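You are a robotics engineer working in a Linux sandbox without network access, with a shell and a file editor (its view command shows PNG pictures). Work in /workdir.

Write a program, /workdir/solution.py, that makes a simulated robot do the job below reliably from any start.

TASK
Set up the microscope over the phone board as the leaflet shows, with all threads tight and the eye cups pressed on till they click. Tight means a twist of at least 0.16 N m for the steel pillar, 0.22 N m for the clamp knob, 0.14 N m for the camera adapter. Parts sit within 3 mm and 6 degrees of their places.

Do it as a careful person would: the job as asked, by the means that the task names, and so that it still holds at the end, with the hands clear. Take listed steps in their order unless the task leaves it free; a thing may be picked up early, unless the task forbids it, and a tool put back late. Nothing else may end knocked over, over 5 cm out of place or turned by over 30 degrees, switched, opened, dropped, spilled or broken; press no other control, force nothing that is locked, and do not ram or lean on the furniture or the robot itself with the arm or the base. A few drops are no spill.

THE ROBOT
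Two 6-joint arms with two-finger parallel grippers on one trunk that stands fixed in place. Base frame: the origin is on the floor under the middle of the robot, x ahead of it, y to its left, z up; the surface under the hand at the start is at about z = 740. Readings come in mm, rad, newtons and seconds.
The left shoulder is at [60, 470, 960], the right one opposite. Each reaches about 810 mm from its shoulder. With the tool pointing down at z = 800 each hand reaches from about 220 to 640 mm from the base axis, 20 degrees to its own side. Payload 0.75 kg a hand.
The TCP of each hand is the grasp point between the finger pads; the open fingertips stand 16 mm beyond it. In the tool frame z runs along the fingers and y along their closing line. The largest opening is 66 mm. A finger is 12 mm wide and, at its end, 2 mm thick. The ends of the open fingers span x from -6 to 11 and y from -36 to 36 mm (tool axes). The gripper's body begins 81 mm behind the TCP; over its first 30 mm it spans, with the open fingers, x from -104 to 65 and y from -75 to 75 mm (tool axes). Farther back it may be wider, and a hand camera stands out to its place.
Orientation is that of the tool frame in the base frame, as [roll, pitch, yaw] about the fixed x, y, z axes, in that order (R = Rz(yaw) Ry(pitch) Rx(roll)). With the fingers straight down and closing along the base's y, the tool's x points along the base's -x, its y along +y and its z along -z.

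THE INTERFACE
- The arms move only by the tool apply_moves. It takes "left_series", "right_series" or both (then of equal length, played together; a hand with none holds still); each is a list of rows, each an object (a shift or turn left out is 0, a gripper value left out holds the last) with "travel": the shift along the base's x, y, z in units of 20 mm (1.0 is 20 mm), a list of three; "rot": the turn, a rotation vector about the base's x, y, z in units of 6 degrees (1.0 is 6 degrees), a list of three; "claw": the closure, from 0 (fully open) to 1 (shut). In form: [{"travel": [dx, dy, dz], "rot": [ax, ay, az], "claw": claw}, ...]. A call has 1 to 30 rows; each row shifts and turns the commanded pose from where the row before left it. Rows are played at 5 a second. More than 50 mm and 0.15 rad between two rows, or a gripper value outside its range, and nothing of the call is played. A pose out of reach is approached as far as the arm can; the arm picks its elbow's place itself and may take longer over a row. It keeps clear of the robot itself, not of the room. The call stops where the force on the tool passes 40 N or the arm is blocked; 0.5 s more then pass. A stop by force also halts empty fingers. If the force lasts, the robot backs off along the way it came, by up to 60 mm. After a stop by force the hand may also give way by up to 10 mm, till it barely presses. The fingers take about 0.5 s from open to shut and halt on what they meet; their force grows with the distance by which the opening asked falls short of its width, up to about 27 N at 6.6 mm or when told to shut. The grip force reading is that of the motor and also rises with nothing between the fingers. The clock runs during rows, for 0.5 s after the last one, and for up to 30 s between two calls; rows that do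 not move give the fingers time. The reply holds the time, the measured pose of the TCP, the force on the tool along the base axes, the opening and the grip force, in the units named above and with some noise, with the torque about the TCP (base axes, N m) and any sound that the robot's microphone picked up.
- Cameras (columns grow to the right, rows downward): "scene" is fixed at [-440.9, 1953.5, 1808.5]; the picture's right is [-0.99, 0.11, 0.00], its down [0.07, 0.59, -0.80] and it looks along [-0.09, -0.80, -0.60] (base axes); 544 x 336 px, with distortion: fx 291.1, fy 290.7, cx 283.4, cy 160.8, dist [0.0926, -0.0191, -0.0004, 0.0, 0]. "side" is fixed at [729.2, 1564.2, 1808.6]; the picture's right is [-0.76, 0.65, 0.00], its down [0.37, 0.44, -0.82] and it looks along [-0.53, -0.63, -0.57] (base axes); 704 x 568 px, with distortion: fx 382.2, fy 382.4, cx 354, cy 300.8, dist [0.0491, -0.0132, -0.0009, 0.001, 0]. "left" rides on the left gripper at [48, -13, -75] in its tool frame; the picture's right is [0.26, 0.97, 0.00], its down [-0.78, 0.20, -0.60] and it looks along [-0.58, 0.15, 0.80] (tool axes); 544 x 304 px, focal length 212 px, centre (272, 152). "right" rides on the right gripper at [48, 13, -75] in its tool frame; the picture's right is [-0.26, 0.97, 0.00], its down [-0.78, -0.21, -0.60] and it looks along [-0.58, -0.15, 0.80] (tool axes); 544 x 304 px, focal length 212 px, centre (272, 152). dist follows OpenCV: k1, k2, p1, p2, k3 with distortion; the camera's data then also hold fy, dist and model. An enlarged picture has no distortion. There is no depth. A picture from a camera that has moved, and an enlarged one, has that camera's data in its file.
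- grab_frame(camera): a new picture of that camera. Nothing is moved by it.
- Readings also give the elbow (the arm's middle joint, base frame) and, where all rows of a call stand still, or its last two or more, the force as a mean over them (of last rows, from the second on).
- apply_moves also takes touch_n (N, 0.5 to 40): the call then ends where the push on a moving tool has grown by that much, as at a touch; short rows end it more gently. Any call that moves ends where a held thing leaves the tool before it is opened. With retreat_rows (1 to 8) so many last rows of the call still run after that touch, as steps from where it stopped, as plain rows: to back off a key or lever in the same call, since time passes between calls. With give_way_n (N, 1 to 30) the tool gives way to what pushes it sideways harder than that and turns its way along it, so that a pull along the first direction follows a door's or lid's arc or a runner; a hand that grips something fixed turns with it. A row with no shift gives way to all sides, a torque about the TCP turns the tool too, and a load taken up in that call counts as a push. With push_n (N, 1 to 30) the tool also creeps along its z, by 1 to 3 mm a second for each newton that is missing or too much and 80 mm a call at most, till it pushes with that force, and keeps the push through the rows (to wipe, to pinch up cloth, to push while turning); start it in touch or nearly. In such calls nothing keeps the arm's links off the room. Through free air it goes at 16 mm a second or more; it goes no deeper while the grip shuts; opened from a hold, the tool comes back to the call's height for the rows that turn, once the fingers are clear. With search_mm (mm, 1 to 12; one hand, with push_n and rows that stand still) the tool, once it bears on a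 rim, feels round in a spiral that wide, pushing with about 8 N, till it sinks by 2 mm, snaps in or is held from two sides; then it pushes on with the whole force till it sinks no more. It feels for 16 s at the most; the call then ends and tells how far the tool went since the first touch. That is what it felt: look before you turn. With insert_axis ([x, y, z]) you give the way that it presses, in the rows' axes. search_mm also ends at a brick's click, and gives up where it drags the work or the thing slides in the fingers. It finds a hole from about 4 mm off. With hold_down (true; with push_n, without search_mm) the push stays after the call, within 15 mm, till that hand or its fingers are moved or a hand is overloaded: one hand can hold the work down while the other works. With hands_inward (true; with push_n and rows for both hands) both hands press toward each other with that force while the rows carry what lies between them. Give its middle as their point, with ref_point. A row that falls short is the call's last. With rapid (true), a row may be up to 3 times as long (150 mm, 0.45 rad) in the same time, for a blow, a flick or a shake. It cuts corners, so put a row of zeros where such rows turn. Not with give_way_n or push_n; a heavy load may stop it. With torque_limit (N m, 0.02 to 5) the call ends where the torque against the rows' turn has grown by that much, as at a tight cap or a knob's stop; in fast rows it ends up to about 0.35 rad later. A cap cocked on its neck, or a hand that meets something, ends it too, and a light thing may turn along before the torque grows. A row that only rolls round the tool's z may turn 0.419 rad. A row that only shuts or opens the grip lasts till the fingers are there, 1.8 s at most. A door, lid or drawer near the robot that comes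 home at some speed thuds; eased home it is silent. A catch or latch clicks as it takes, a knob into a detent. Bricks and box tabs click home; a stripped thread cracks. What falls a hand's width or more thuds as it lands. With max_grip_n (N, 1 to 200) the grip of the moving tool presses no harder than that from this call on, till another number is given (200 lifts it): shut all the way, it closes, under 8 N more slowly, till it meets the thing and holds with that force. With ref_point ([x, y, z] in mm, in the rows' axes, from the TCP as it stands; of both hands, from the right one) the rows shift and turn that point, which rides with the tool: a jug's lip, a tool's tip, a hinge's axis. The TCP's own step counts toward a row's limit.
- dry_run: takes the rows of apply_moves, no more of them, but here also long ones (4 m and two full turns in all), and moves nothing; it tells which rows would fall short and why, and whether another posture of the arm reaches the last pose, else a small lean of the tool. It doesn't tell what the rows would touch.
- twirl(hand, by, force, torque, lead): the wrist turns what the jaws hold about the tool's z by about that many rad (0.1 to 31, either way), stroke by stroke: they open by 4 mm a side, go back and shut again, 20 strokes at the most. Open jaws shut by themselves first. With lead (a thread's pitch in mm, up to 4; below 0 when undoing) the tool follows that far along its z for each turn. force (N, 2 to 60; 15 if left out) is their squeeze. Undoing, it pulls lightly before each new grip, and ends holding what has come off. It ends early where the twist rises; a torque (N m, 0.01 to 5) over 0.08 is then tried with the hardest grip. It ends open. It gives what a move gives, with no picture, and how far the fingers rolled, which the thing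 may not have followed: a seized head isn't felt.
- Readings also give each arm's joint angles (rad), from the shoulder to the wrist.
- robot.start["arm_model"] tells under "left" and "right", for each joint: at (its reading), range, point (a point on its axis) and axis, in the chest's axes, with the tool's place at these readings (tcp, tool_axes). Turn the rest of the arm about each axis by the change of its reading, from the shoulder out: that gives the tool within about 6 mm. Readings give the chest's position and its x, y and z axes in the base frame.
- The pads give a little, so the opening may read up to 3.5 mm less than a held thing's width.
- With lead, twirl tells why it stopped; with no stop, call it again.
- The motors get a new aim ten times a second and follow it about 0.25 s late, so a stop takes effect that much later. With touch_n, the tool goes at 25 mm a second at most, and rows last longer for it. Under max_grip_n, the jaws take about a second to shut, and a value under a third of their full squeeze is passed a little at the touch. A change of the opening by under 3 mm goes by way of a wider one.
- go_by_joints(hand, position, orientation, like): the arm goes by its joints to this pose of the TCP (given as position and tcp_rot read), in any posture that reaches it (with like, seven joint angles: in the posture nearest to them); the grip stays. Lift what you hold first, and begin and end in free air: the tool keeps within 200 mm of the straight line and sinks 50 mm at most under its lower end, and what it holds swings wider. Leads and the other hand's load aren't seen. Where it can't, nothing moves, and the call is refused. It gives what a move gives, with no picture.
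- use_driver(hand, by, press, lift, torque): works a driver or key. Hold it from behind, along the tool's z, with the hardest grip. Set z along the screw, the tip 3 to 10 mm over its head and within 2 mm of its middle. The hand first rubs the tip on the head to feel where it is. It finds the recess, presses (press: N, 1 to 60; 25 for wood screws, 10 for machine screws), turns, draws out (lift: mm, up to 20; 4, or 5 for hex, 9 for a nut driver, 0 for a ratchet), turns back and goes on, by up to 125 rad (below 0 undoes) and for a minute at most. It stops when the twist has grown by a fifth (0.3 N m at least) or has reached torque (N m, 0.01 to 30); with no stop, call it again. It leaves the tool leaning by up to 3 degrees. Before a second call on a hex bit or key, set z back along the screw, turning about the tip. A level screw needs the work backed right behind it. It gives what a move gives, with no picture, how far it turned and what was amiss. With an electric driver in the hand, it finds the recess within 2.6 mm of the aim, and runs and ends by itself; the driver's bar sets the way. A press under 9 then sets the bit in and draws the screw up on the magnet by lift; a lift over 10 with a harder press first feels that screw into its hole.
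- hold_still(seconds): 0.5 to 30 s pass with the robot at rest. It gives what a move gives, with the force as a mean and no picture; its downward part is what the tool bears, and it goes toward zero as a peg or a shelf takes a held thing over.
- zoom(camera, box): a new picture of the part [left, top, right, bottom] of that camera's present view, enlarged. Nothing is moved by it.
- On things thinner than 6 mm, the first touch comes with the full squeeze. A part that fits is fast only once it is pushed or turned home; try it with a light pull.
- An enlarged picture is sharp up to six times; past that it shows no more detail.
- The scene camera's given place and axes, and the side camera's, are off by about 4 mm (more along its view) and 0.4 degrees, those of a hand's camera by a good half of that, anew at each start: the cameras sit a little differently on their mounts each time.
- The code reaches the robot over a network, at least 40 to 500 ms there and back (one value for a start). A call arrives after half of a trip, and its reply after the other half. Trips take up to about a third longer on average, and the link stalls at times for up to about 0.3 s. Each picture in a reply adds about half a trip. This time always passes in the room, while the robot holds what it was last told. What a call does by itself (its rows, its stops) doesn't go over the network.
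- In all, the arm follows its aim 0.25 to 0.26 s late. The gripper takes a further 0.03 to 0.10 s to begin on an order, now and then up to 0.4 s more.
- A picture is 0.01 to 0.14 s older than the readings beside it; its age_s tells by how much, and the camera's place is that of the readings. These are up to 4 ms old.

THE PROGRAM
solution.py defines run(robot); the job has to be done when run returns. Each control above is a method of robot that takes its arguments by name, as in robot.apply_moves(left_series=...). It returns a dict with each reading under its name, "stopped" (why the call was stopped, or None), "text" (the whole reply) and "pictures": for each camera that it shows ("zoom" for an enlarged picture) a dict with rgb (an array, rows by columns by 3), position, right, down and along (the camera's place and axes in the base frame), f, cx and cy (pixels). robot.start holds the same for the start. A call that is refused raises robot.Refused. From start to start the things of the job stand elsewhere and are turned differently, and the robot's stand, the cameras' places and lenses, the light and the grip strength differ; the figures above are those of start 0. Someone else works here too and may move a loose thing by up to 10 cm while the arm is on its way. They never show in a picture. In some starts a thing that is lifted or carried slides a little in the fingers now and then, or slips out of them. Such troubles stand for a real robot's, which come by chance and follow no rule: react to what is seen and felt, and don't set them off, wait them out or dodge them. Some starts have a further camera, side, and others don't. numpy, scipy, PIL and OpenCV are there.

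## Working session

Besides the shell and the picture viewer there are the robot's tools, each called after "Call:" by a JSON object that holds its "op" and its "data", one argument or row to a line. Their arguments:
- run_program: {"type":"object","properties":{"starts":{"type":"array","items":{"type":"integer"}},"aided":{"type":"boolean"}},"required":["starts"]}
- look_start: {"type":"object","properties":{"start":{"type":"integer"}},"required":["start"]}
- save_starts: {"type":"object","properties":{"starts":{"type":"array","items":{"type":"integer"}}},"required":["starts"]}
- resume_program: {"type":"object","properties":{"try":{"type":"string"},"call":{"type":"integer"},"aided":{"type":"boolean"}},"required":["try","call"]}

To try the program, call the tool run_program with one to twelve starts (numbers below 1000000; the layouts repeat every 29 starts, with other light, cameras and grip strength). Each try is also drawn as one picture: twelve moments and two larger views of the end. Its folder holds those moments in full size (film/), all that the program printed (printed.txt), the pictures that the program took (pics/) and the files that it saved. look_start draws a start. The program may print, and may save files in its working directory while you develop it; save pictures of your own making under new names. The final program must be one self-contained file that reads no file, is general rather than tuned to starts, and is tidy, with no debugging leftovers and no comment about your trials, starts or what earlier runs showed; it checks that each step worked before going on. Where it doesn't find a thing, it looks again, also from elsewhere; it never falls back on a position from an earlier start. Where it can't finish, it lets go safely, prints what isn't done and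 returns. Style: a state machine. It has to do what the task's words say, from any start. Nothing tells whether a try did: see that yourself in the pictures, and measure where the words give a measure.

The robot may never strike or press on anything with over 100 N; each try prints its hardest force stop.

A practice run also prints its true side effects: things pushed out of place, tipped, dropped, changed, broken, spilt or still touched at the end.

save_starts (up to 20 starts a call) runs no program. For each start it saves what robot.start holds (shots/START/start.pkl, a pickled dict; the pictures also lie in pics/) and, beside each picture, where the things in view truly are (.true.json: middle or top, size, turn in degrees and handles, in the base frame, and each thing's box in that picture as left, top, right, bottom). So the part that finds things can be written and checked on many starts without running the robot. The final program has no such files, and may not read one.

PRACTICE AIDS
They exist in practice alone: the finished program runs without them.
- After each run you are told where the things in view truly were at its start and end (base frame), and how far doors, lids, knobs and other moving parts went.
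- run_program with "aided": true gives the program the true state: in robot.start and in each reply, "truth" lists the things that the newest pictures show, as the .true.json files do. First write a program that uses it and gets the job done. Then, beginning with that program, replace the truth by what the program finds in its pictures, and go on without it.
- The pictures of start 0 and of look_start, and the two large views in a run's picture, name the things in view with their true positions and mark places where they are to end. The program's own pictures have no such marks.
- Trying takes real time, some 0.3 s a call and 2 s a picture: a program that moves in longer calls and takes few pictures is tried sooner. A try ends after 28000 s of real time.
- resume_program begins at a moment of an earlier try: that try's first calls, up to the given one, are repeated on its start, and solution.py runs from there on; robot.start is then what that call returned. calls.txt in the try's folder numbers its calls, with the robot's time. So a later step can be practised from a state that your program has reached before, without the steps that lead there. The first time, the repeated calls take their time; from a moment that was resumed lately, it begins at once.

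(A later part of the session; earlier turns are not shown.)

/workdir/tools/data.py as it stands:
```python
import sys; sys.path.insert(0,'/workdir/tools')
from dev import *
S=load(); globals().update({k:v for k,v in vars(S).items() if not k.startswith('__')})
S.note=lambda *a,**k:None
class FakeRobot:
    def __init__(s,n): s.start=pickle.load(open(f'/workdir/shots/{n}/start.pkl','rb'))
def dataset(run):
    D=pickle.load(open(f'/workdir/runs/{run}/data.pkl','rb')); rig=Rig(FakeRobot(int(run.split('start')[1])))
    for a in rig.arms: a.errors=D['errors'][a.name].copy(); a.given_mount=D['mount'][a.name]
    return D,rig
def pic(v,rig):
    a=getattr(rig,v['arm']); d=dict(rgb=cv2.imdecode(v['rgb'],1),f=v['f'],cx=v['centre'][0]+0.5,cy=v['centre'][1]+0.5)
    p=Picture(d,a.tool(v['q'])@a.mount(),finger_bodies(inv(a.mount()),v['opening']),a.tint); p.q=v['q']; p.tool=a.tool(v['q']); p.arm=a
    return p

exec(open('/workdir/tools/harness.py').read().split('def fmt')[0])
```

```bash
cd /workdir; cat tools/fake.py tools/dev.py; head -30 tools/refit.py; ls runs/028_start9 | grep -v '^f' | head -70 | tr '\n' ' '; ls runs/028_start9/pics | tail -4; cat tools/fm.py
```

```text
"""dry logic test: a kinematic robot that returns the start picture"""
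import sys,pickle,os; sys.path.insert(0,'/workdir'); sys.path.insert(0,'/workdir/tools')
import numpy as np, solution as S
from truth import things
class Fake:
    class Refused(Exception): pass
    def __init__(s,n):
        s.start=pickle.load(open(f'/workdir/shots/{n}/start.pkl','rb')); s.start['truth']=things(n); s.r=dict(s.start)
        s.T={h:S.pose(S.Rotation.from_euler('xyz',s.r[h+'_tcp_rot']).as_matrix(),s.r[h+'_position']) for h in('left','right')}
        s.m={h:S.inv(s.T[h])@S.camera_pose(s.start['pictures'][h]) for h in s.T}
    def reply(s):
        for h,T in s.T.items(): s.r[h+'_position']=T[:3,3].tolist(); s.r[h+'_tcp_rot']=S.Rotation.from_matrix(T[:3,:3]).as_euler('xyz').tolist()
        return dict(s.r,pictures={},text='')
    def go_by_joints(s,hand,position,orientation,like): s.T[hand]=S.pose(S.Rotation.from_euler('xyz',orientation).as_matrix(),position); return s.reply()
    def apply_moves(s,**k):
        for h in s.T:
            for r in k.get(h+'_series',[]):
                assert np.linalg.norm(r['travel'])*20<50 and np.linalg.norm(r['rot'])*6*S.DEG<0.15,r
                s.T[h]=S.pose(S.rotation(np.array(r['rot'])*6*S.DEG)@s.T[h][:3,:3],s.T[h][:3,3]+20*np.array(r['travel'])); s.r[h+'_grip_width']=66*(1-r['claw']); s.r['time_s']+=0.2
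        return s.reply()
    def pic(s,h):
        C=s.T[h]@s.m[h]; return dict(s.start['pictures'][h],position=C[:3,3],right=C[:3,0],down=C[:3,1],along=C[:3,2])
    def grab_frame(s,camera): return dict(stopped=None,text='',pictures={camera:s.pic(camera)})
    def zoom(s,camera,box): return dict(stopped=None,text='',pictures={'zoom':s.pic(camera)})
os.makedirs('/tmp/fake',exist_ok=True); os.chdir('/tmp/fake'); os.system('rm -f *'); S.run(Fake(int(sys.argv[1]))); os.system('tail -n 12 notes.txt | cut -c1-250')
import glob,pickle,sys,types,time
import numpy as np,cv2
np.set_printoptions(precision=2,suppress=True,linewidth=170)
def load(upto=999):
    m=types.ModuleType('sol'); sys.modules['sol']=m
    for f in sorted(glob.glob('/workdir/src/*.py')):
        if int(f.split('/')[-1][:2])<=upto: exec(compile(open(f).read(),f,'exec'),m.__dict__)
    return m
def picT(p):
    T=np.eye(4); R=np.array([p['right'],p['down'],p['along']]).T; u,_,v=np.linalg.svd(R); T[:3,:3]=u@v; T[:3,3]=p['position']; return T
def shots(run):
    "list of (picture data, last readings, camera)"
    L=pickle.load(open(f'/workdir/runs/{run}/log.pkl','rb')); out=[]; last=None
    for n,kw,r,qc in L:
        if 'left_position' in r: last=r
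        if n in('zoom','grab_frame'): out.append((list(r['pictures'].values())[0],last,kw['camera'],qc))
    return out
def draw(pic,bodies,others=(),k=2,rot=True,text='',gain=1.0):
    im=cv2.resize((255*(pic.rgb[...,::-1]/255.)**(1/gain)).astype(np.uint8),None,fx=k,fy=k,interpolation=cv2.INTER_CUBIC)
    for b in bodies:
        x,px,n,w,_=pic.outline(b,list(bodies)+list(others))
        if len(x)==0: continue
        pl,cl=pic.crossings(px,n,3); hit=(cl*np.exp(-0.5*(pl/1.2)**2)).max(1)
        for p,h in zip(px,hit):
            cv2.circle(im,tuple(np.round(((p+0.5)*k-0.5)*16).astype(int).tolist()),int(16*(1.0 if k>=2 else 0.6)),(0,255,0) if h>0.35 else (0,0,255),-1,cv2.LINE_AA,4)
    if rot: im=im[::-1,::-1].copy()
    cv2.putText(im,text,(3,14),0,0.5,(0,255,255),1)
    return im
def mont(ims,cols,out='/tmp/m.png'):
    H=max(i.shape[0] for i in ims);W=max(i.shape[1] for i in ims); rows=(len(ims)+cols-1)//cols
    M=np.zeros((rows*H,cols*W,3),np.uint8)
    for k,im in enumerate(ims): M[k//cols*H:k//cols*H+im.shape[0],k%cols*W:k%cols*W+im.shape[1]]=im
    cv2.imwrite(out,M)
import sys; sys.path.insert(0,'/workdir/tools')
from data import *
import shapefit as SF, models as M
C=pickle.load(open('/workdir/tools/close.pkl','rb')); rigs={}
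def views(name):
    out=[]
    for run,t,v,T,Tv in C:
        if t['name']==name and not (name=='eyepiece' and t['centre'][1]==-528):
            if run not in rigs: rigs[run]=dataset(run)[1]
            out.append((pic(v,rigs[run]),Tv))
    return out
def lamp(a,sl,sr,hz,ha,hr,h0,h1,lr,f0,pf):
    s=Shape(1.0)
    s.box((-a,-a,0),(a,a,sl),METAL,fillet=pf,foot=1); s.lathe([(sr,sl,hz-2,BLACK)],foot=1)
    F=shift(0,0,hz)@turn_y(ha*DEG); s.lathe([(hr,-h0,h1,BLACK,f0,0.5)],F,foot=1); s.mark(F,lr,h1,WHITE)
    return s.done()
def mat(a,b,h,c,f,ix,iy,w,rh,al):
    s=Shape().box((-a,-b,0),(a,b,h),CYAN,corner=c,fillet=f,foot=0.6); add_rims(s,shift(0,0,h),ix,iy,w,rh,al,CYAN,0.5); return s.done()
def board(a,b,h,s0,s1,sw,sh,c0,c1,cw,ch):
    s=Shape(1.2).box((-a,-b,0),(a,b,h),GREEN,corner=1.5,foot=1)
    s.box((-sw,s0,h),(sw,s1,sh),METAL,foot=1); s.box((-cw,c0,h),(cw,c1,ch),BLACK,weight=0.6); return s.done()
def eyepiece(r0,h0,r1,b0,b1,h1,r2,h2,lr,f0,f1):
    s=Shape(1.2).lathe([(r0,0,h0,METAL,f0),(r1,h0,b0,BLACK,f1),(r1,b0,b1,WHITE),(r1,b1,h1,BLACK,0,0.5),(r2,h1,h2,BLACK,0,1)]); s.mark(EYE,lr,h2,BLUE,0.6); return s.done()
def head(br,bh,fr,fh,xb,xf,xf2,w,w2,zt,z0,px,pr,ph,sr,sh,tx,ty,tz,ta,t0,t1,wr,kr,kb,f):
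    s=Shape()
    s.lathe([(br,0,bh,BLACK,2,0),(fr,bh,fh,WHITE)])
    s.hull([(x,sg*y,z) for sg in (1,-1) for x,y,z in ((xb,w,z0),(xb,w,zt),(xf,w,zt),(xf,w,z0),(xf2,w2,z0),(xf2,w2,zt))],WHITE,fillet=f,weight=0.5)
    s.lathe([(pr,zt+f,ph,BLACK),(sr,ph,sh,METAL,0,1)],shift(px,0,0))
    for sg in (1,-1): s.lathe([(wr,-t0,-t1,WHITE,2,0),(kr,-t1,0,BLACK)],shift(tx,sg*ty,tz)@turn_y(-ta*DEG),bore=kb,floor=-23)
    return s.done()
calls.pkl calls.txt notes.txt pics printed.txt solution.py state_0000_find_base.pkl state_0006_calibrate.pkl state_0042_survey.pkl state_0075_clear.pkl state_0075_plan.pkl state_0075_take.pkl state_0085_hover.pkl state_0088_put.pkl state_0090_release.pkl state_0093_plan.pkl state_0093_take.pkl state_0107_hover.pkl state_0109_put.pkl state_0115_screw.pkl state_0226_release.pkl state_0228_check.pkl state_0231_plan.pkl state_0231_take.pkl state_0241_hover.pkl state_0243_put.pkl state_0247_release.pkl state_0250_plan.pkl state_0250_take.pkl state_0263_hover.pkl state_0266_put.pkl state_0269_sink.pkl state_0273_release.pkl state_0275_check.pkl state_0276_plan.pkl state_0276_take.pkl state_0286_hover.pkl state_0289_put.pkl state_0292_release.pkl state_0295_plan.pkl state_0295_take.pkl state_0308_hover.pkl state_0310_put.pkl state_0342_sink.pkl state_0344_release.pkl state_0346_check.pkl state_0347_plan.pkl state_0347_take.pkl state_0360_hover.pkl state_0363_put.pkl state_0368_sink.pkl state_0370_release.pkl state_0372_check.pkl state_0373_plan.pkl state_0373_take.pkl state_0384_hover.pkl state_0387_put.pkl state_0389_release.pkl state_0392_plan.pkl state_0392_take.pkl state_0406_hover.pkl state_0408_put.pkl survey.pkl 454_zoom.json
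454_zoom.png
467_zoom.json
467_zoom.png
"""fm.py RUN cols n1 n2 ... : montage of fit overlays"""
import sys; sys.path.insert(0,'/workdir/tools')
from dev import *
d=sys.argv[1] if sys.argv[1].startswith('/') else glob.glob(f'/workdir/runs/{sys.argv[1]}')[0]
ns=[]
for a in sys.argv[3:]:
    ns+=list(range(int(a.split('-')[0]),int(a.split('-')[-1])+1))
ims=[cv2.imread(f'{d}/f{n:03d}.jpg') for n in ns]
mont([i[k:k+304] for i in ims if i is not None for k in range(0,len(i),304)],int(sys.argv[2]))
```

```bash
cd /workdir && ls && wc -l src/*
```

```text
build.py
leaflet_a.png
leaflet_b.png
pics
runs
shots
solution.py
src
start0
tools
   114 src/10_geometry.py
   251 src/20_shape.py
   154 src/25_parts.py
   379 src/30_vision.py
   255 src/40_arm.py
   128 src/50_scene.py
    82 src/55_calibration.py
   188 src/60_survey.py
   195 src/70_plan.py
   338 src/80_skills.py
   251 src/90_job.py
  2335 total
```

```bash
cd /workdir && cat src/10_geometry.py src/20_shape.py src/25_parts.py
```

```text
import functools
import itertools

import cv2
import numpy as np
from scipy.linalg import block_diag
from scipy.spatial import ConvexHull
from scipy.spatial.transform import Rotation

# --------------------------------------------------------------------------
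# Poses (4 x 4, mm) and small pose changes (shift, rotation vector)
# --------------------------------------------------------------------------

DEG = np.pi / 180
EYE = np.eye(4)
UP = np.array([0.0, 0.0, 1.0])
TABLE = 740.0


def unit(v):
    v = np.asarray(v, float)
    return v / np.maximum(np.linalg.norm(v, axis=-1, keepdims=True), 1e-12)


def norm(v):
    return float(np.linalg.norm(v))


def wrap(angle):
    return (angle + np.pi) % (2 * np.pi) - np.pi


def rotation(vector):
    return cv2.Rodrigues(np.asarray(vector, float))[0]


def rotvec(R):
    return Rotation.from_matrix(R).as_rotvec()


def pose(R=None, p=(0, 0, 0)):
    T = np.eye(4)
    if R is not None:
        T[:3, :3] = R
    T[:3, 3] = p
    return T


def shift(x, y, z):
    return pose(p=(x, y, z))


def turn_x(a):
    c, s = np.cos(a), np.sin(a)
    return np.array([[1, 0, 0, 0], [0, c, -s, 0], [0, s, c, 0], [0, 0, 0, 1.0]])


def turn_y(a):
    c, s = np.cos(a), np.sin(a)
    return np.array([[c, 0, s, 0], [0, 1, 0, 0], [-s, 0, c, 0], [0, 0, 0, 1.0]])


def turn_z(a):
    c, s = np.cos(a), np.sin(a)
    return np.array([[c, -s, 0, 0], [s, c, 0, 0], [0, 0, 1, 0], [0, 0, 0, 1.0]])


def inv(T):
    return pose(T[:3, :3].T, -T[:3, :3].T @ T[:3, 3])


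def apply(T, points):
    return np.asarray(points, float) @ T[:3, :3].T + T[:3, 3]


def nudge(delta):
    return pose(rotation(delta[3:]), delta[:3])


def nudges(deltas):
    T = np.tile(EYE, (len(deltas), 1, 1))
    T[:, :3, :3], T[:, :3, 3] = Rotation.from_rotvec(deltas[:, 3:]).as_matrix(), deltas[:, :3]
    return T


def offset(A, B):
    """The small change that takes A to B, in A's own axes."""
    D = inv(A) @ B
    return np.r_[D[:3, 3], rotvec(D[:3, :3])]


def adjoint(T):
    """Carries a small change from T's own axes to its parent's."""
    R, (x, y, z) = T[:3, :3], T[:3, 3]
    cross = np.array([[0, -z, y], [z, 0, -x], [-y, x, 0]])
    return np.block([[R, cross @ R], [np.zeros((3, 3)), R]])


def between(A, B, t):
    return pose(rotation(t * rotvec(B[:3, :3] @ A[:3, :3].T)) @ A[:3, :3],
                A[:3, 3] + t * (B[:3, 3] - A[:3, 3]))


def angle_between(a, b):
    return float(np.arccos(np.clip(unit(a) @ unit(b), -1, 1)))


def heading(T):
    return float(np.arctan2(T[1, 0], T[0, 0]))


def spread(across, along, tilt, spin):
    """Covariance of a pose: mm across and along its z, degrees of tilt and spin."""
    return np.diag(np.array([across, across, along, tilt * DEG, tilt * DEG, spin * DEG]) ** 2)


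# --------------------------------------------------------------------------
# Shapes: edges for the camera fits, solids for hiding and collision tests,
# and coloured surface points for telling the parts apart
# --------------------------------------------------------------------------

SHARP, ROUNDED, AXIS, HOLLOW = range(4)
BLACK, WHITE, METAL, RED, YELLOW, CYAN, BLUE, GREEN, GREY = range(9)


class Solid:
    """A convex body given by its planes, or a tube round its frame's z."""

    def __init__(self, frame, planes=None, corners=None, tube=None, skin=0.25):
        self.to_local, self.planes, self.tube, self.skin = inv(frame), planes, tube, skin
        if tube:
            radius, _, low, high = tube
            corners = [(radius, 0, low), (-radius, 0, high)]
        corners = apply(frame, corners)
        self.middle = (corners.min(0) + corners.max(0)) / 2
        self.size = np.linalg.norm(corners - self.middle, axis=1).max()

    def distance(self, points):
        p = apply(self.to_local, points)
        if self.planes is not None:
            d = p @ self.planes[:, :3].T - self.planes[:, 3]
            if len(self.planes) == 6:
                return np.linalg.norm(np.maximum(d, 0), axis=-1) + np.minimum(d.max(-1), 0)
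            return d.max(-1)
        radius, bore, low, high = self.tube
        r = np.hypot(p[..., 0], p[..., 1])
        a = np.maximum(r - radius, bore - r) if bore else r - radius
        b = np.maximum(low - p[..., 2], p[..., 2] - high)
        return np.hypot(np.maximum(a, 0), np.maximum(b, 0)) + np.minimum(np.maximum(a, b), 0)

    def hides(self, eye, points, margin):
        """Which lines of sight pass through this solid grown by the margin."""
        grow = margin - self.skin
        o = apply(self.to_local, eye)
        d = apply(self.to_local, points) - o
        if self.planes is not None:
            planes = self.planes
        else:
            planes = np.array([[0, 0, 1, self.tube[3]], [0, 0, -1, -self.tube[2]]], float)
        rate = d @ planes[:, :3].T
        rate = np.where(np.abs(rate) < 1e-9, 1e-9, rate)
        t = (planes[:, 3] + grow - planes[:, :3] @ o) / rate
        first = np.maximum(np.where(rate < 0, t, 0).max(1), 0)
        last = np.minimum(np.where(rate > 0, t, 1).min(1), 1 - max(grow, 0) * 2 / np.linalg.norm(d, axis=1))
        if self.tube is None:
            return first < last
        a = np.maximum(d[:, 0] ** 2 + d[:, 1] ** 2, 1e-9)
        mid = -(d[:, :2] @ o[:2]) / a
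        miss = o[:2] @ o[:2] - a * mid ** 2
        half = np.sqrt(np.maximum((self.tube[0] + grow) ** 2 - miss, 0) / a)
        first, last = np.maximum(first, mid - half), np.minimum(last, mid + half)
        if not self.tube[1]:
            return first < last
        half = np.sqrt(np.maximum((self.tube[1] - grow) ** 2 - miss, 0) / a)
        return (first < last) & ((first < mid - half) | (last > mid + half))


class Shape:
    def __init__(self, step=1.5):
        self.step, self.solids, self._edges, self._skin = step, [], [], []

    def edge(self, frame, points, tangent, n1, n2, radius, kind, weight):
        points = np.atleast_2d(points)
        if weight:
            ones = np.ones((len(points), 1))
            vectors = [(v * ones) @ frame[:3, :3].T for v in (tangent, n1, n2)]
            self._edges.append(np.hstack([apply(frame, points), *vectors,
                                          np.reshape(radius, (-1, 1)) * ones, kind * ones, weight * ones]))

    def paint(self, frame, points, normal, colour, area):
        points = np.atleast_2d(points)
        ones = np.ones((len(points), 1))
        self._skin.append(np.hstack([apply(frame, points), (normal * ones) @ frame[:3, :3].T, colour * ones,
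                                     area / len(points) * ones]))

    def stations(self, length, step=None, inset=0.0):
        count = max(1, int(round(length / (step or self.step) + 0.237)))
        return (inset + (np.arange(count) + 0.5) / count * (1 - 2 * inset))[:, None]

    def circle(self, radius, step=None):
        count = 4 * max(2, int(round(radius * 1.57 / (step or self.step) + 0.237)))
        a = (np.arange(count) + 0.5) * 2 * np.pi / count
        return np.c_[np.cos(a), np.sin(a), 0 * a]

    def line(self, frame, a, b, n1, n2, radius=0.0, kind=SHARP, weight=1.0):
        a, b = np.asarray(a, float), np.asarray(b, float)
        self.edge(frame, a + (b - a) * self.stations(norm(b - a), inset=0.04), unit(b - a),
                  unit(n1), unit(n2), radius, kind, weight)

    def lathe(self, steps, frame=EYE, bore=0.0, floor=None, weight=1.0, foot=0.4):
        """A turned body from (radius, low, high, colour, low fillet, high fillet) steps."""
        steps = [tuple(s) + (0.0,) * (6 - len(s)) for s in steps]
        for i, (r, low, high, colour, *fillets) in enumerate(steps):
            below = steps[i - 1][0] if i else 0.0
            above = steps[i + 1][0] if i + 1 < len(steps) else 0.0
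            for z, sign, other, f in ((low, -1, below, fillets[0]), (high, 1, above, fillets[1])):
                out = self.circle(r)
                along = np.cross(UP, out)
                if other < r:
                    w = weight * (foot if i == 0 and sign < 0 else 1)
                    self.edge(frame, out * (r - f) + UP * (z - sign * f), along, out, sign * UP, f,
                              ROUNDED if f else SHARP, w)
                    inner = max(other, bore)
                    rings = inner + self.stations(r - inner, 4.0)[:, 0] * (r - inner)
                    for ring in rings:
                        self.paint(frame, self.circle(ring, 4.0) * ring + UP * z, sign * UP, colour,
                                   2 * np.pi * ring * (r - inner) / len(rings))
                elif other == r and sign > 0:
                    self.edge(frame, out * r + UP * z, along, out, out, 0, SHARP, weight)
                elif other > r and colour != steps[i + sign][3]:
                    self.edge(frame, out * r + UP * z, along, out, -sign * UP, 0, HOLLOW, weight * 0.5)
            if high - low - sum(fillets) > 1.4:
                self.line(frame, UP * (low + fillets[0]), UP * (high - fillets[1]), UP, UP, r, AXIS, weight)
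            out, levels = self.circle(r, 4.0), low + self.stations(high - low, 4.0)[:, 0] * (high - low)
            for z in levels:
                band = 2 * np.pi * (high - low) / len(levels)
                self.paint(frame, out * r + UP * z, out, colour, band * r)
                if bore and z > max(steps[-1][2] - 1.5 * bore, -np.inf if floor is None else floor):
                    self.paint(frame, out * bore + UP * z, -out, colour, band * bore)
            skin = 0.25 + 0.3 * max(fillets)
            if bore and floor is not None and low < floor:
                self.solids.append(Solid(frame, tube=(r, 0, low, min(floor, high)), skin=skin))
                low = floor
            if low < high:
                self.solids.append(Solid(frame, tube=(r, bore, low, high), skin=skin))
        if bore:
            out = self.circle(bore)
            along = np.cross(UP, out)
            self.edge(frame, out * bore + UP * steps[-1][2], along, -out, UP, 0, SHARP, weight)
            if floor is None:
                self.edge(frame, out * bore + UP * steps[0][1], along, -out, -UP, 0, SHARP, weight * foot)
        return self

    def mark(self, frame, radius, z, colour=None, weight=1.0):
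        """A round patch of another colour on a flat face."""
        out = self.circle(radius)
        self.edge(frame, out * radius + UP * z, np.cross(UP, out), UP, UP, 0, SHARP, weight)
        if colour is not None:
            for rows in self._skin:
                local = apply(inv(frame), rows[:, :3])
                rows[(np.hypot(local[:, 0], local[:, 1]) < radius) & (abs(local[:, 2] - z) < 0.1), 6] = colour
        return self

    def box(self, low, high, colour, frame=EYE, corner=0.0, fillet=0.0, weight=1.0, foot=0.4, hidden=()):
        """A block whose upright edges are rounded by `corner`, the others by `fillet`."""
        low, high = np.array(low, float), np.array(high, float)
        middle, half = (low + high) / 2, (high - low) / 2
        frame = frame @ pose(p=middle)
        corner = max(corner, fillet)
        kind = ROUNDED if fillet else SHARP
        planes = [np.r_[s * np.eye(3)[k], half[k]] for k in range(3) for s in (1, -1)]
        for side in range(4):
            T = frame @ turn_z(side * np.pi / 2)
            a, b, c = half[side % 2], half[1 - side % 2], half[2]
            for sign, w in ((1, weight), (-1, weight * foot)):
                z = sign * (c - fillet)
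                if side not in hidden:
                    self.line(T, (a - fillet, corner - b, z), (a - fillet, b - corner, z), (1, 0, 0), sign * UP,
                              fillet, kind, w)
                if corner > 2.5:
                    out = self.circle(corner)
                    out = out[:len(out) // 4]
                    self.edge(T, out * (corner - fillet) + (a - corner, b - corner, z), np.cross(UP, out), out,
                              sign * UP, fillet, kind, w)
            if c - fillet > 1.6 and side not in hidden and (side + 1) % 4 not in hidden:
                self.line(T, (a - corner, b - corner, fillet - c), (a - corner, b - corner, c - fillet),
                          (1, 0, 0), (0, 1, 0), corner, ROUNDED if corner else SHARP, weight)
            if corner > 1:
                n = turn_z((side + 0.5) * np.pi / 2)[:3, 0]
                planes.append(np.r_[n, (a + b - 2 * corner) * 0.7071 + corner * 0.93])
        gap = max(4.0, half.max() / 10)
        for k, sign in itertools.product(range(3), (1, -1)):
            axes = [[sign * half[k]] if j == k else (self.stations(2 * half[j], gap)[:, 0] * 2 - 1) * half[j]
                    for j in range(3)]
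            self.paint(frame, list(itertools.product(*axes)), sign * np.eye(3)[k], colour,
                       4 * half.prod() / half[k])
        self.solids.append(Solid(frame, np.array(planes), [-half, half], skin=0.25 + 0.3 * fillet))
        return self

    def hull(self, corners, colour, frame=EYE, fillet=0.0, weight=0.0):
        """The convex body round some corners, grown by `fillet`."""
        corners = np.asarray(corners, float)
        equations = ConvexHull(corners).equations * (1, 1, 1, -1)
        planes = equations[np.sort(np.unique(equations.round(4) + 0.0, axis=0, return_index=True)[1])]
        touching = abs(planes[:, :3] @ corners.T - planes[:, 3:]) < 0.01
        for i, j in itertools.combinations(range(len(corners)), 2):
            faces = planes[touching[:, i] & touching[:, j], :3]
            if weight and len(faces) == 2:
                self.line(frame, corners[i], corners[j], *faces, fillet, ROUNDED if fillet else SHARP, weight)
        for plane, face in zip(planes, touching):
            middle = corners[face].mean(0)
            points = np.vstack([middle, (2 * corners[face] + middle) / 3, (corners[face] + 2 * middle) / 3])
            area = ConvexHull(np.vstack([corners[face], corners[face] + plane[:3]])).volume
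            self.paint(frame, points + fillet * plane[:3], plane[:3], colour, area)
        planes = np.vstack([planes, planes[:1]]) if len(planes) == 6 else planes
        self.solids.append(Solid(frame, planes + (0, 0, 0, fillet), corners, skin=0.25 + 0.5 * fillet))
        self.solids[-1].size += 2 * fillet
        return self

    def done(self):
        self.edges = np.vstack(self._edges) if self._edges else np.zeros((0, 15))
        skin = np.vstack(self._skin)
        lifted = skin[:, :3] + 0.4 * skin[:, 3:6]
        self.skin = skin[self.distance(lifted) > 0]
        areas = np.cumsum(self.skin[:, 7])
        self.patches = self.skin[np.searchsorted(areas, (np.arange(200) + 0.5) / 200 * areas[-1])]
        self.patches[:, 7] = areas[-1] / 200
        self.low, self.high = skin[:, :3].min(0), skin[:, :3].max(0)
        self.middle = (self.low + self.high) / 2
        self.size = np.linalg.norm(skin[:, :3] - self.middle, axis=1).max() + 2
        return self

    def distance(self, points):
        return np.min([s.distance(points) for s in self.solids], axis=0)

    def hides(self, eye, points, margin=0.0):
        hidden = np.zeros(len(points), bool)
        rays = unit(points - eye)
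        for s in self.solids:
            to = s.middle - eye
            near = ~hidden & (to @ to - (rays @ to) ** 2 < (s.size + margin) ** 2)
            if near.any():
                hidden[near] = s.hides(eye, points[near], margin)
        return hidden

    def outline(self, eye):
        """Points, tangents and weights of the edges that face an eye (all in the shape's axes),
        and the way that each leads out of the body's silhouette (zero on inner edges)."""
        axis = self.edges[self.edges[:, 13] == AXIS]
        flipped = axis * np.r_[1, 1, 1, -1, -1, -1, np.ones(9)]
        rows = np.vstack([self.edges, flipped])
        p, t, n1, n2, radius, kind = rows[:, :3], rows[:, 3:6], rows[:, 6:9], rows[:, 9:12], rows[:, 12], rows[:, 13]
        view = p - eye
        flat = view - t * (view * t).sum(1, keepdims=True)
        reach = np.linalg.norm(flat, axis=1)
        side = unit(np.cross(t, flat))
        side *= np.where((kind != AXIS) & ((side * (n1 + n2)).sum(1) < 0), -1, 1)[:, None]
        sine = np.minimum(radius / np.maximum(reach, 1e-6), 0.99)[:, None]
        points = p + radius[:, None] * (side * np.sqrt(1 - sine ** 2) - unit(flat) * sine)
        view = unit(points - eye)
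        f1, f2 = -(view * n1).sum(1), -(view * n2).sum(1)
        rim = (kind == AXIS) | ((f1 * f2 < 0) & (kind != HOLLOW))
        crease = (np.minimum(f1, f2) > 0.06) & ((kind == SHARP) | (kind == HOLLOW))
        keep = (rim | crease) & (reach > 0.25 * np.linalg.norm(p - eye, axis=1))
        return points[keep], t[keep], rows[keep, 14], (side * rim[:, None])[keep], np.flatnonzero(keep)


# --------------------------------------------------------------------------
# The kit. Each part's frame is at the foot of its axis, turned as the
# leaflet shows it built in, with the operator toward -x.
# --------------------------------------------------------------------------

PLATE, STAGE_X, STUD_X, SOCKET_Y = 18.0, -15.0, 75.0, 66.0
RING_X, PORT_X = -90.0, 12.4
TUBES = [shift(-42.6, y, 119.4) @ turn_y(-35 * DEG) for y in (31.2, -31.2)]
LAMP_HEAD = shift(0, 0, 69.3) @ turn_y(125 * DEG)


def add_rims(shape, frame, x, y, width, height, length, colour, weight):
    for side in (frame, frame @ turn_z(np.pi)):
        shape.box((-x - width, y, 0), (x + width, y + width, height), colour, side, weight=weight, foot=1)
        for edge in (-x - width, x):
            shape.box((edge, y - length, 0), (edge + width, y, height), colour, side, weight=weight, foot=1,
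                      hidden=(1,))


def add_socket(shape, frame, outer, inner, height, colour):
    shape.box((-outer, -outer, 0), (outer, outer, height), colour, frame, foot=1)
    shape.solids.pop()
    for side in range(4):
        T = frame @ turn_z(side * np.pi / 2)
        shape.hull(list(itertools.product((inner, outer), (-outer, outer), (0, height))), colour, T)


def base_shape():
    s = Shape(2.0).box((-107.5, -85, 0), (107.5, 85, PLATE), WHITE, corner=14, fillet=2, foot=0.2)
    add_rims(s, shift(STAGE_X, 0, PLATE), 28.7, 44.8, 3.0, 3.0, 22.6, BLACK, 0.6)
    for y in (SOCKET_Y, -SOCKET_Y):
        add_socket(s, shift(STAGE_X, y, PLATE), 9.1, 5.2, 16.0, BLACK)
    return s.lathe([(5, PLATE, PLATE + 11.7, METAL, 0, 1), (3.9, PLATE + 11.7, PLATE + 14.2, METAL)], shift(STUD_X, 0, 0), weight=0.5)


def mat_shape():
    s = Shape().box((-28, -44, 0), (28, 44, 8), CYAN, corner=3.8, fillet=0.6, foot=0.6)
    add_rims(s, shift(0, 0, 8), 13.6, 29.6, 2.0, 1.2, 13, CYAN, 0.15)
    return s


def board_shape():
    s = Shape(1.2).box((-13, -29, 0), (13, 29, 3.2), GREEN, corner=1.5, foot=0.8)
    s.box((-11, 3.1, 3.2), (11, 25.3, 4.6), METAL, foot=1)
    return s.box((-6, -14, 3.2), (6, -2, 4.2), BLACK, weight=0.6)


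def lamp_shape():
    s = Shape(1.0).box((-5, -5, 0), (5, 5, 19.3), METAL, fillet=0.2, foot=1)
    s.lathe([(6.9, 19.3, 67, BLACK)], foot=1).lathe([(10, -8.7, 17.4, BLACK, 4.5, 0.5)], LAMP_HEAD, foot=1)
    return s.mark(LAMP_HEAD, 8.5, 17.4, WHITE)


def arm_shape():
    s = Shape().lathe([(18, 0, 40, WHITE)], bore=10.2).lathe([(33.1, 0, 18, WHITE)], shift(RING_X, 0, 0), bore=25.1)
    s.box((-56, -16, 0), (-13, 16, 38), WHITE, fillet=2, weight=0.6)
    s.box((-64, -12, 0), (-55, 12, 17.9), WHITE, weight=0)
    for side in (1, -1):
        s.lathe([(15, 20, 34.7, BLACK, 1, 1)], shift(-37, 0, 20) @ turn_x(side * np.pi / 2), foot=1)
    return s


def head_shape():
    s = Shape().lathe([(24.8, 0, 44, BLACK, 2, 0), (29, 44, 52, WHITE)])
    s.hull([(x, side * y, z) for side in (1, -1) for x, y, z in (
        (26.5, 24, 55), (26.5, 24, 92.4), (-10, 24, 92.4), (-10, 24, 55), (-19.6, 14, 55), (-19.6, 14, 92.4))],
        WHITE, fillet=3.6, weight=0.3)
    s.lathe([(12.9, 96, 110, BLACK), (5.1, 110, 118.2, METAL, 0, 1)], shift(PORT_X, 0, 0))
    for tube in TUBES:
        s.lathe([(16, -59.5, -23.8, WHITE, 2, 0), (14.45, -23.8, 0, BLACK)], tube, bore=11.8, floor=-23)
    return s


def holder_shape():
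    s = Shape(2.0).box((-20, -50, 0), (20, 50, 4), GREY, fillet=0.5)
    for y in (30, -30):
        add_socket(s, shift(0, y, 4), 9, 5.4, 14, GREY)
    return s


def leaflet_shape():
    return Shape(6.0).box((0, -210, 0), (4, 210, 297), WHITE, turn_y(27.5 * DEG), foot=1)


SHAPES = {name: shape.done() for name, shape in {
    "base": base_shape(),
    "stage mat": mat_shape(),
    "phone board": board_shape(),
    "spot lamp": lamp_shape(),
    "steel pillar": Shape().lathe([(20, 0, 8, METAL), (14, 8, 95.3, METAL), (9.95, 95.3, 158, METAL, 0, 1),
                                   (3.8, 158, 173, METAL, 0, 1)]),
    "red collar": Shape(1.2).lathe([(18, 0, 25, RED)], bore=10.3),
    "focus arm": arm_shape(),
    "brass washer": Shape(1.2).lathe([(16, 0, 5, YELLOW)], bore=4.4),
    "clamp knob": Shape(1.2).lathe([(9.8, 0, 10.2, BLACK), (19.8, 10.2, 22, BLACK, 1.3, 1.3)]),
    "microscope head": head_shape(),
    "camera adapter": Shape(1.2).lathe([(15, 0, 34, METAL)], bore=11.8, floor=14),
    "blue camera": Shape(1.2).lathe([(11.6, 0, 19, METAL, 2.5), (19, 19, 54, BLUE, 2, 2)]).mark(EYE, 14, 54, BLACK),
    "eyepiece": Shape(1.2).lathe([(11.6, 0, 21.5, METAL, 2.7), (15, 21.5, 35.7, BLACK, 1), (15, 35.7, 37.9, WHITE),
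                                  (15, 37.9, 44, BLACK, 0, 0.5), (12.9, 44, 50, BLACK, 0, 1)]).mark(EYE, 9, 50, BLUE),
    "eye cup": Shape(1.2).lathe([(16.55, 0, 9, BLACK), (18, 9, 16, BLACK)], bore=13.25),
    "board rest": Shape(2.0).box((-30, -40, 0), (30, 40, 5.2), WHITE, corner=6, fillet=0.7).box(
        (-7, -20, 5.2), (7, 20, 12), BLACK, weight=0.5),
    "lamp holder": holder_shape(),
    "leaflet": leaflet_shape(),
}.items()}
WEIGHTS = {"steel pillar": 7.5, "focus arm": 2.0, "microscope head": 4.0, "blue camera": 0.8}


# --------------------------------------------------------------------------
# The gripper, in the tool frame
# --------------------------------------------------------------------------

OPEN, TIP = 66.0, 16.0
FINGER_SECTIONS = [(TIP, -1.3, 8.6, 0, 1.3), (-16, -12.3, 14.9, 2.8, 15.9), (-42, -21, 21, 5.1, 24),
                   (-48, -21, 29, 6, 23), (-58, -21, 29.5, 7, 23), (-81, -21, 22, 8, 21)]


def finger_shape(side):
    """The +y or -y finger when shut, from its cross-sections (z, x from, x to, y from, y to).
    Only the three edges of its end that a camera sees against the table are kept."""
    s = Shape(1.0)
    for sections, weight in ((FINGER_SECTIONS[:2], 1), (FINGER_SECTIONS[1:3], 0), (FINGER_SECTIONS[2:], 0)):
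        s.hull([(x, side * y, z) for z, *spans in sections for x in spans[:2] for y in spans[2:]], BLACK, weight=weight)
    edges = s.done().edges
    x, y, z = ((edges[:, 6:9] + edges[:, 9:12]) * (1, side, 1)).T
    s.edges = edges[(edges[:, 2] > -15.5) & (((y < -0.5) & ((z > 0.7) | (x < -0.5))) | ((y > 0.5) & (x > 0.5)))]
    return s


FINGERS = {side: finger_shape(side) for side in (1, -1)}


def finger_bodies(tool, opening):
    return [Body(shape, tool @ shift(0, side * opening / 2, 0), margin=1.0) for side, shape in FINGERS.items()]


def finger_balls():
    """Balls (x, y, z, radius) that fill the +y finger when shut."""
    balls, sections = [], np.array(FINGER_SECTIONS[::-1])
    for z in (14.8, 11.5, 7, 1, -6, -14, -24, -36, -50, -68):
        low, high, inner, outer = (np.interp(z, sections[:, 0], column) for column in sections.T[1:])
        radius = (outer - inner) / 2 + 0.2
        count = max(2, int((high - low) / (2 * radius + 2) + 0.8))
        balls += [(x, inner + radius, z, radius) for x in np.linspace(low + 0.8 * radius, high - 0.8 * radius, count)]
    return np.array(balls)


FINGER_BALLS = finger_balls()
PALM_BALLS = np.array([(x, y, -96, 21) for x in (-10, 12) for y in np.linspace(-60, 60, 7)]
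                      + [(0, 0, -125, 33), (0, 0, -160, 37), (-45, 0, -135, 25), (-80, 0, -122, 33)], float)
FOREARM_BALLS = np.array([(0, 0, z, 45) for z in np.linspace(0, 300, 7)])
```

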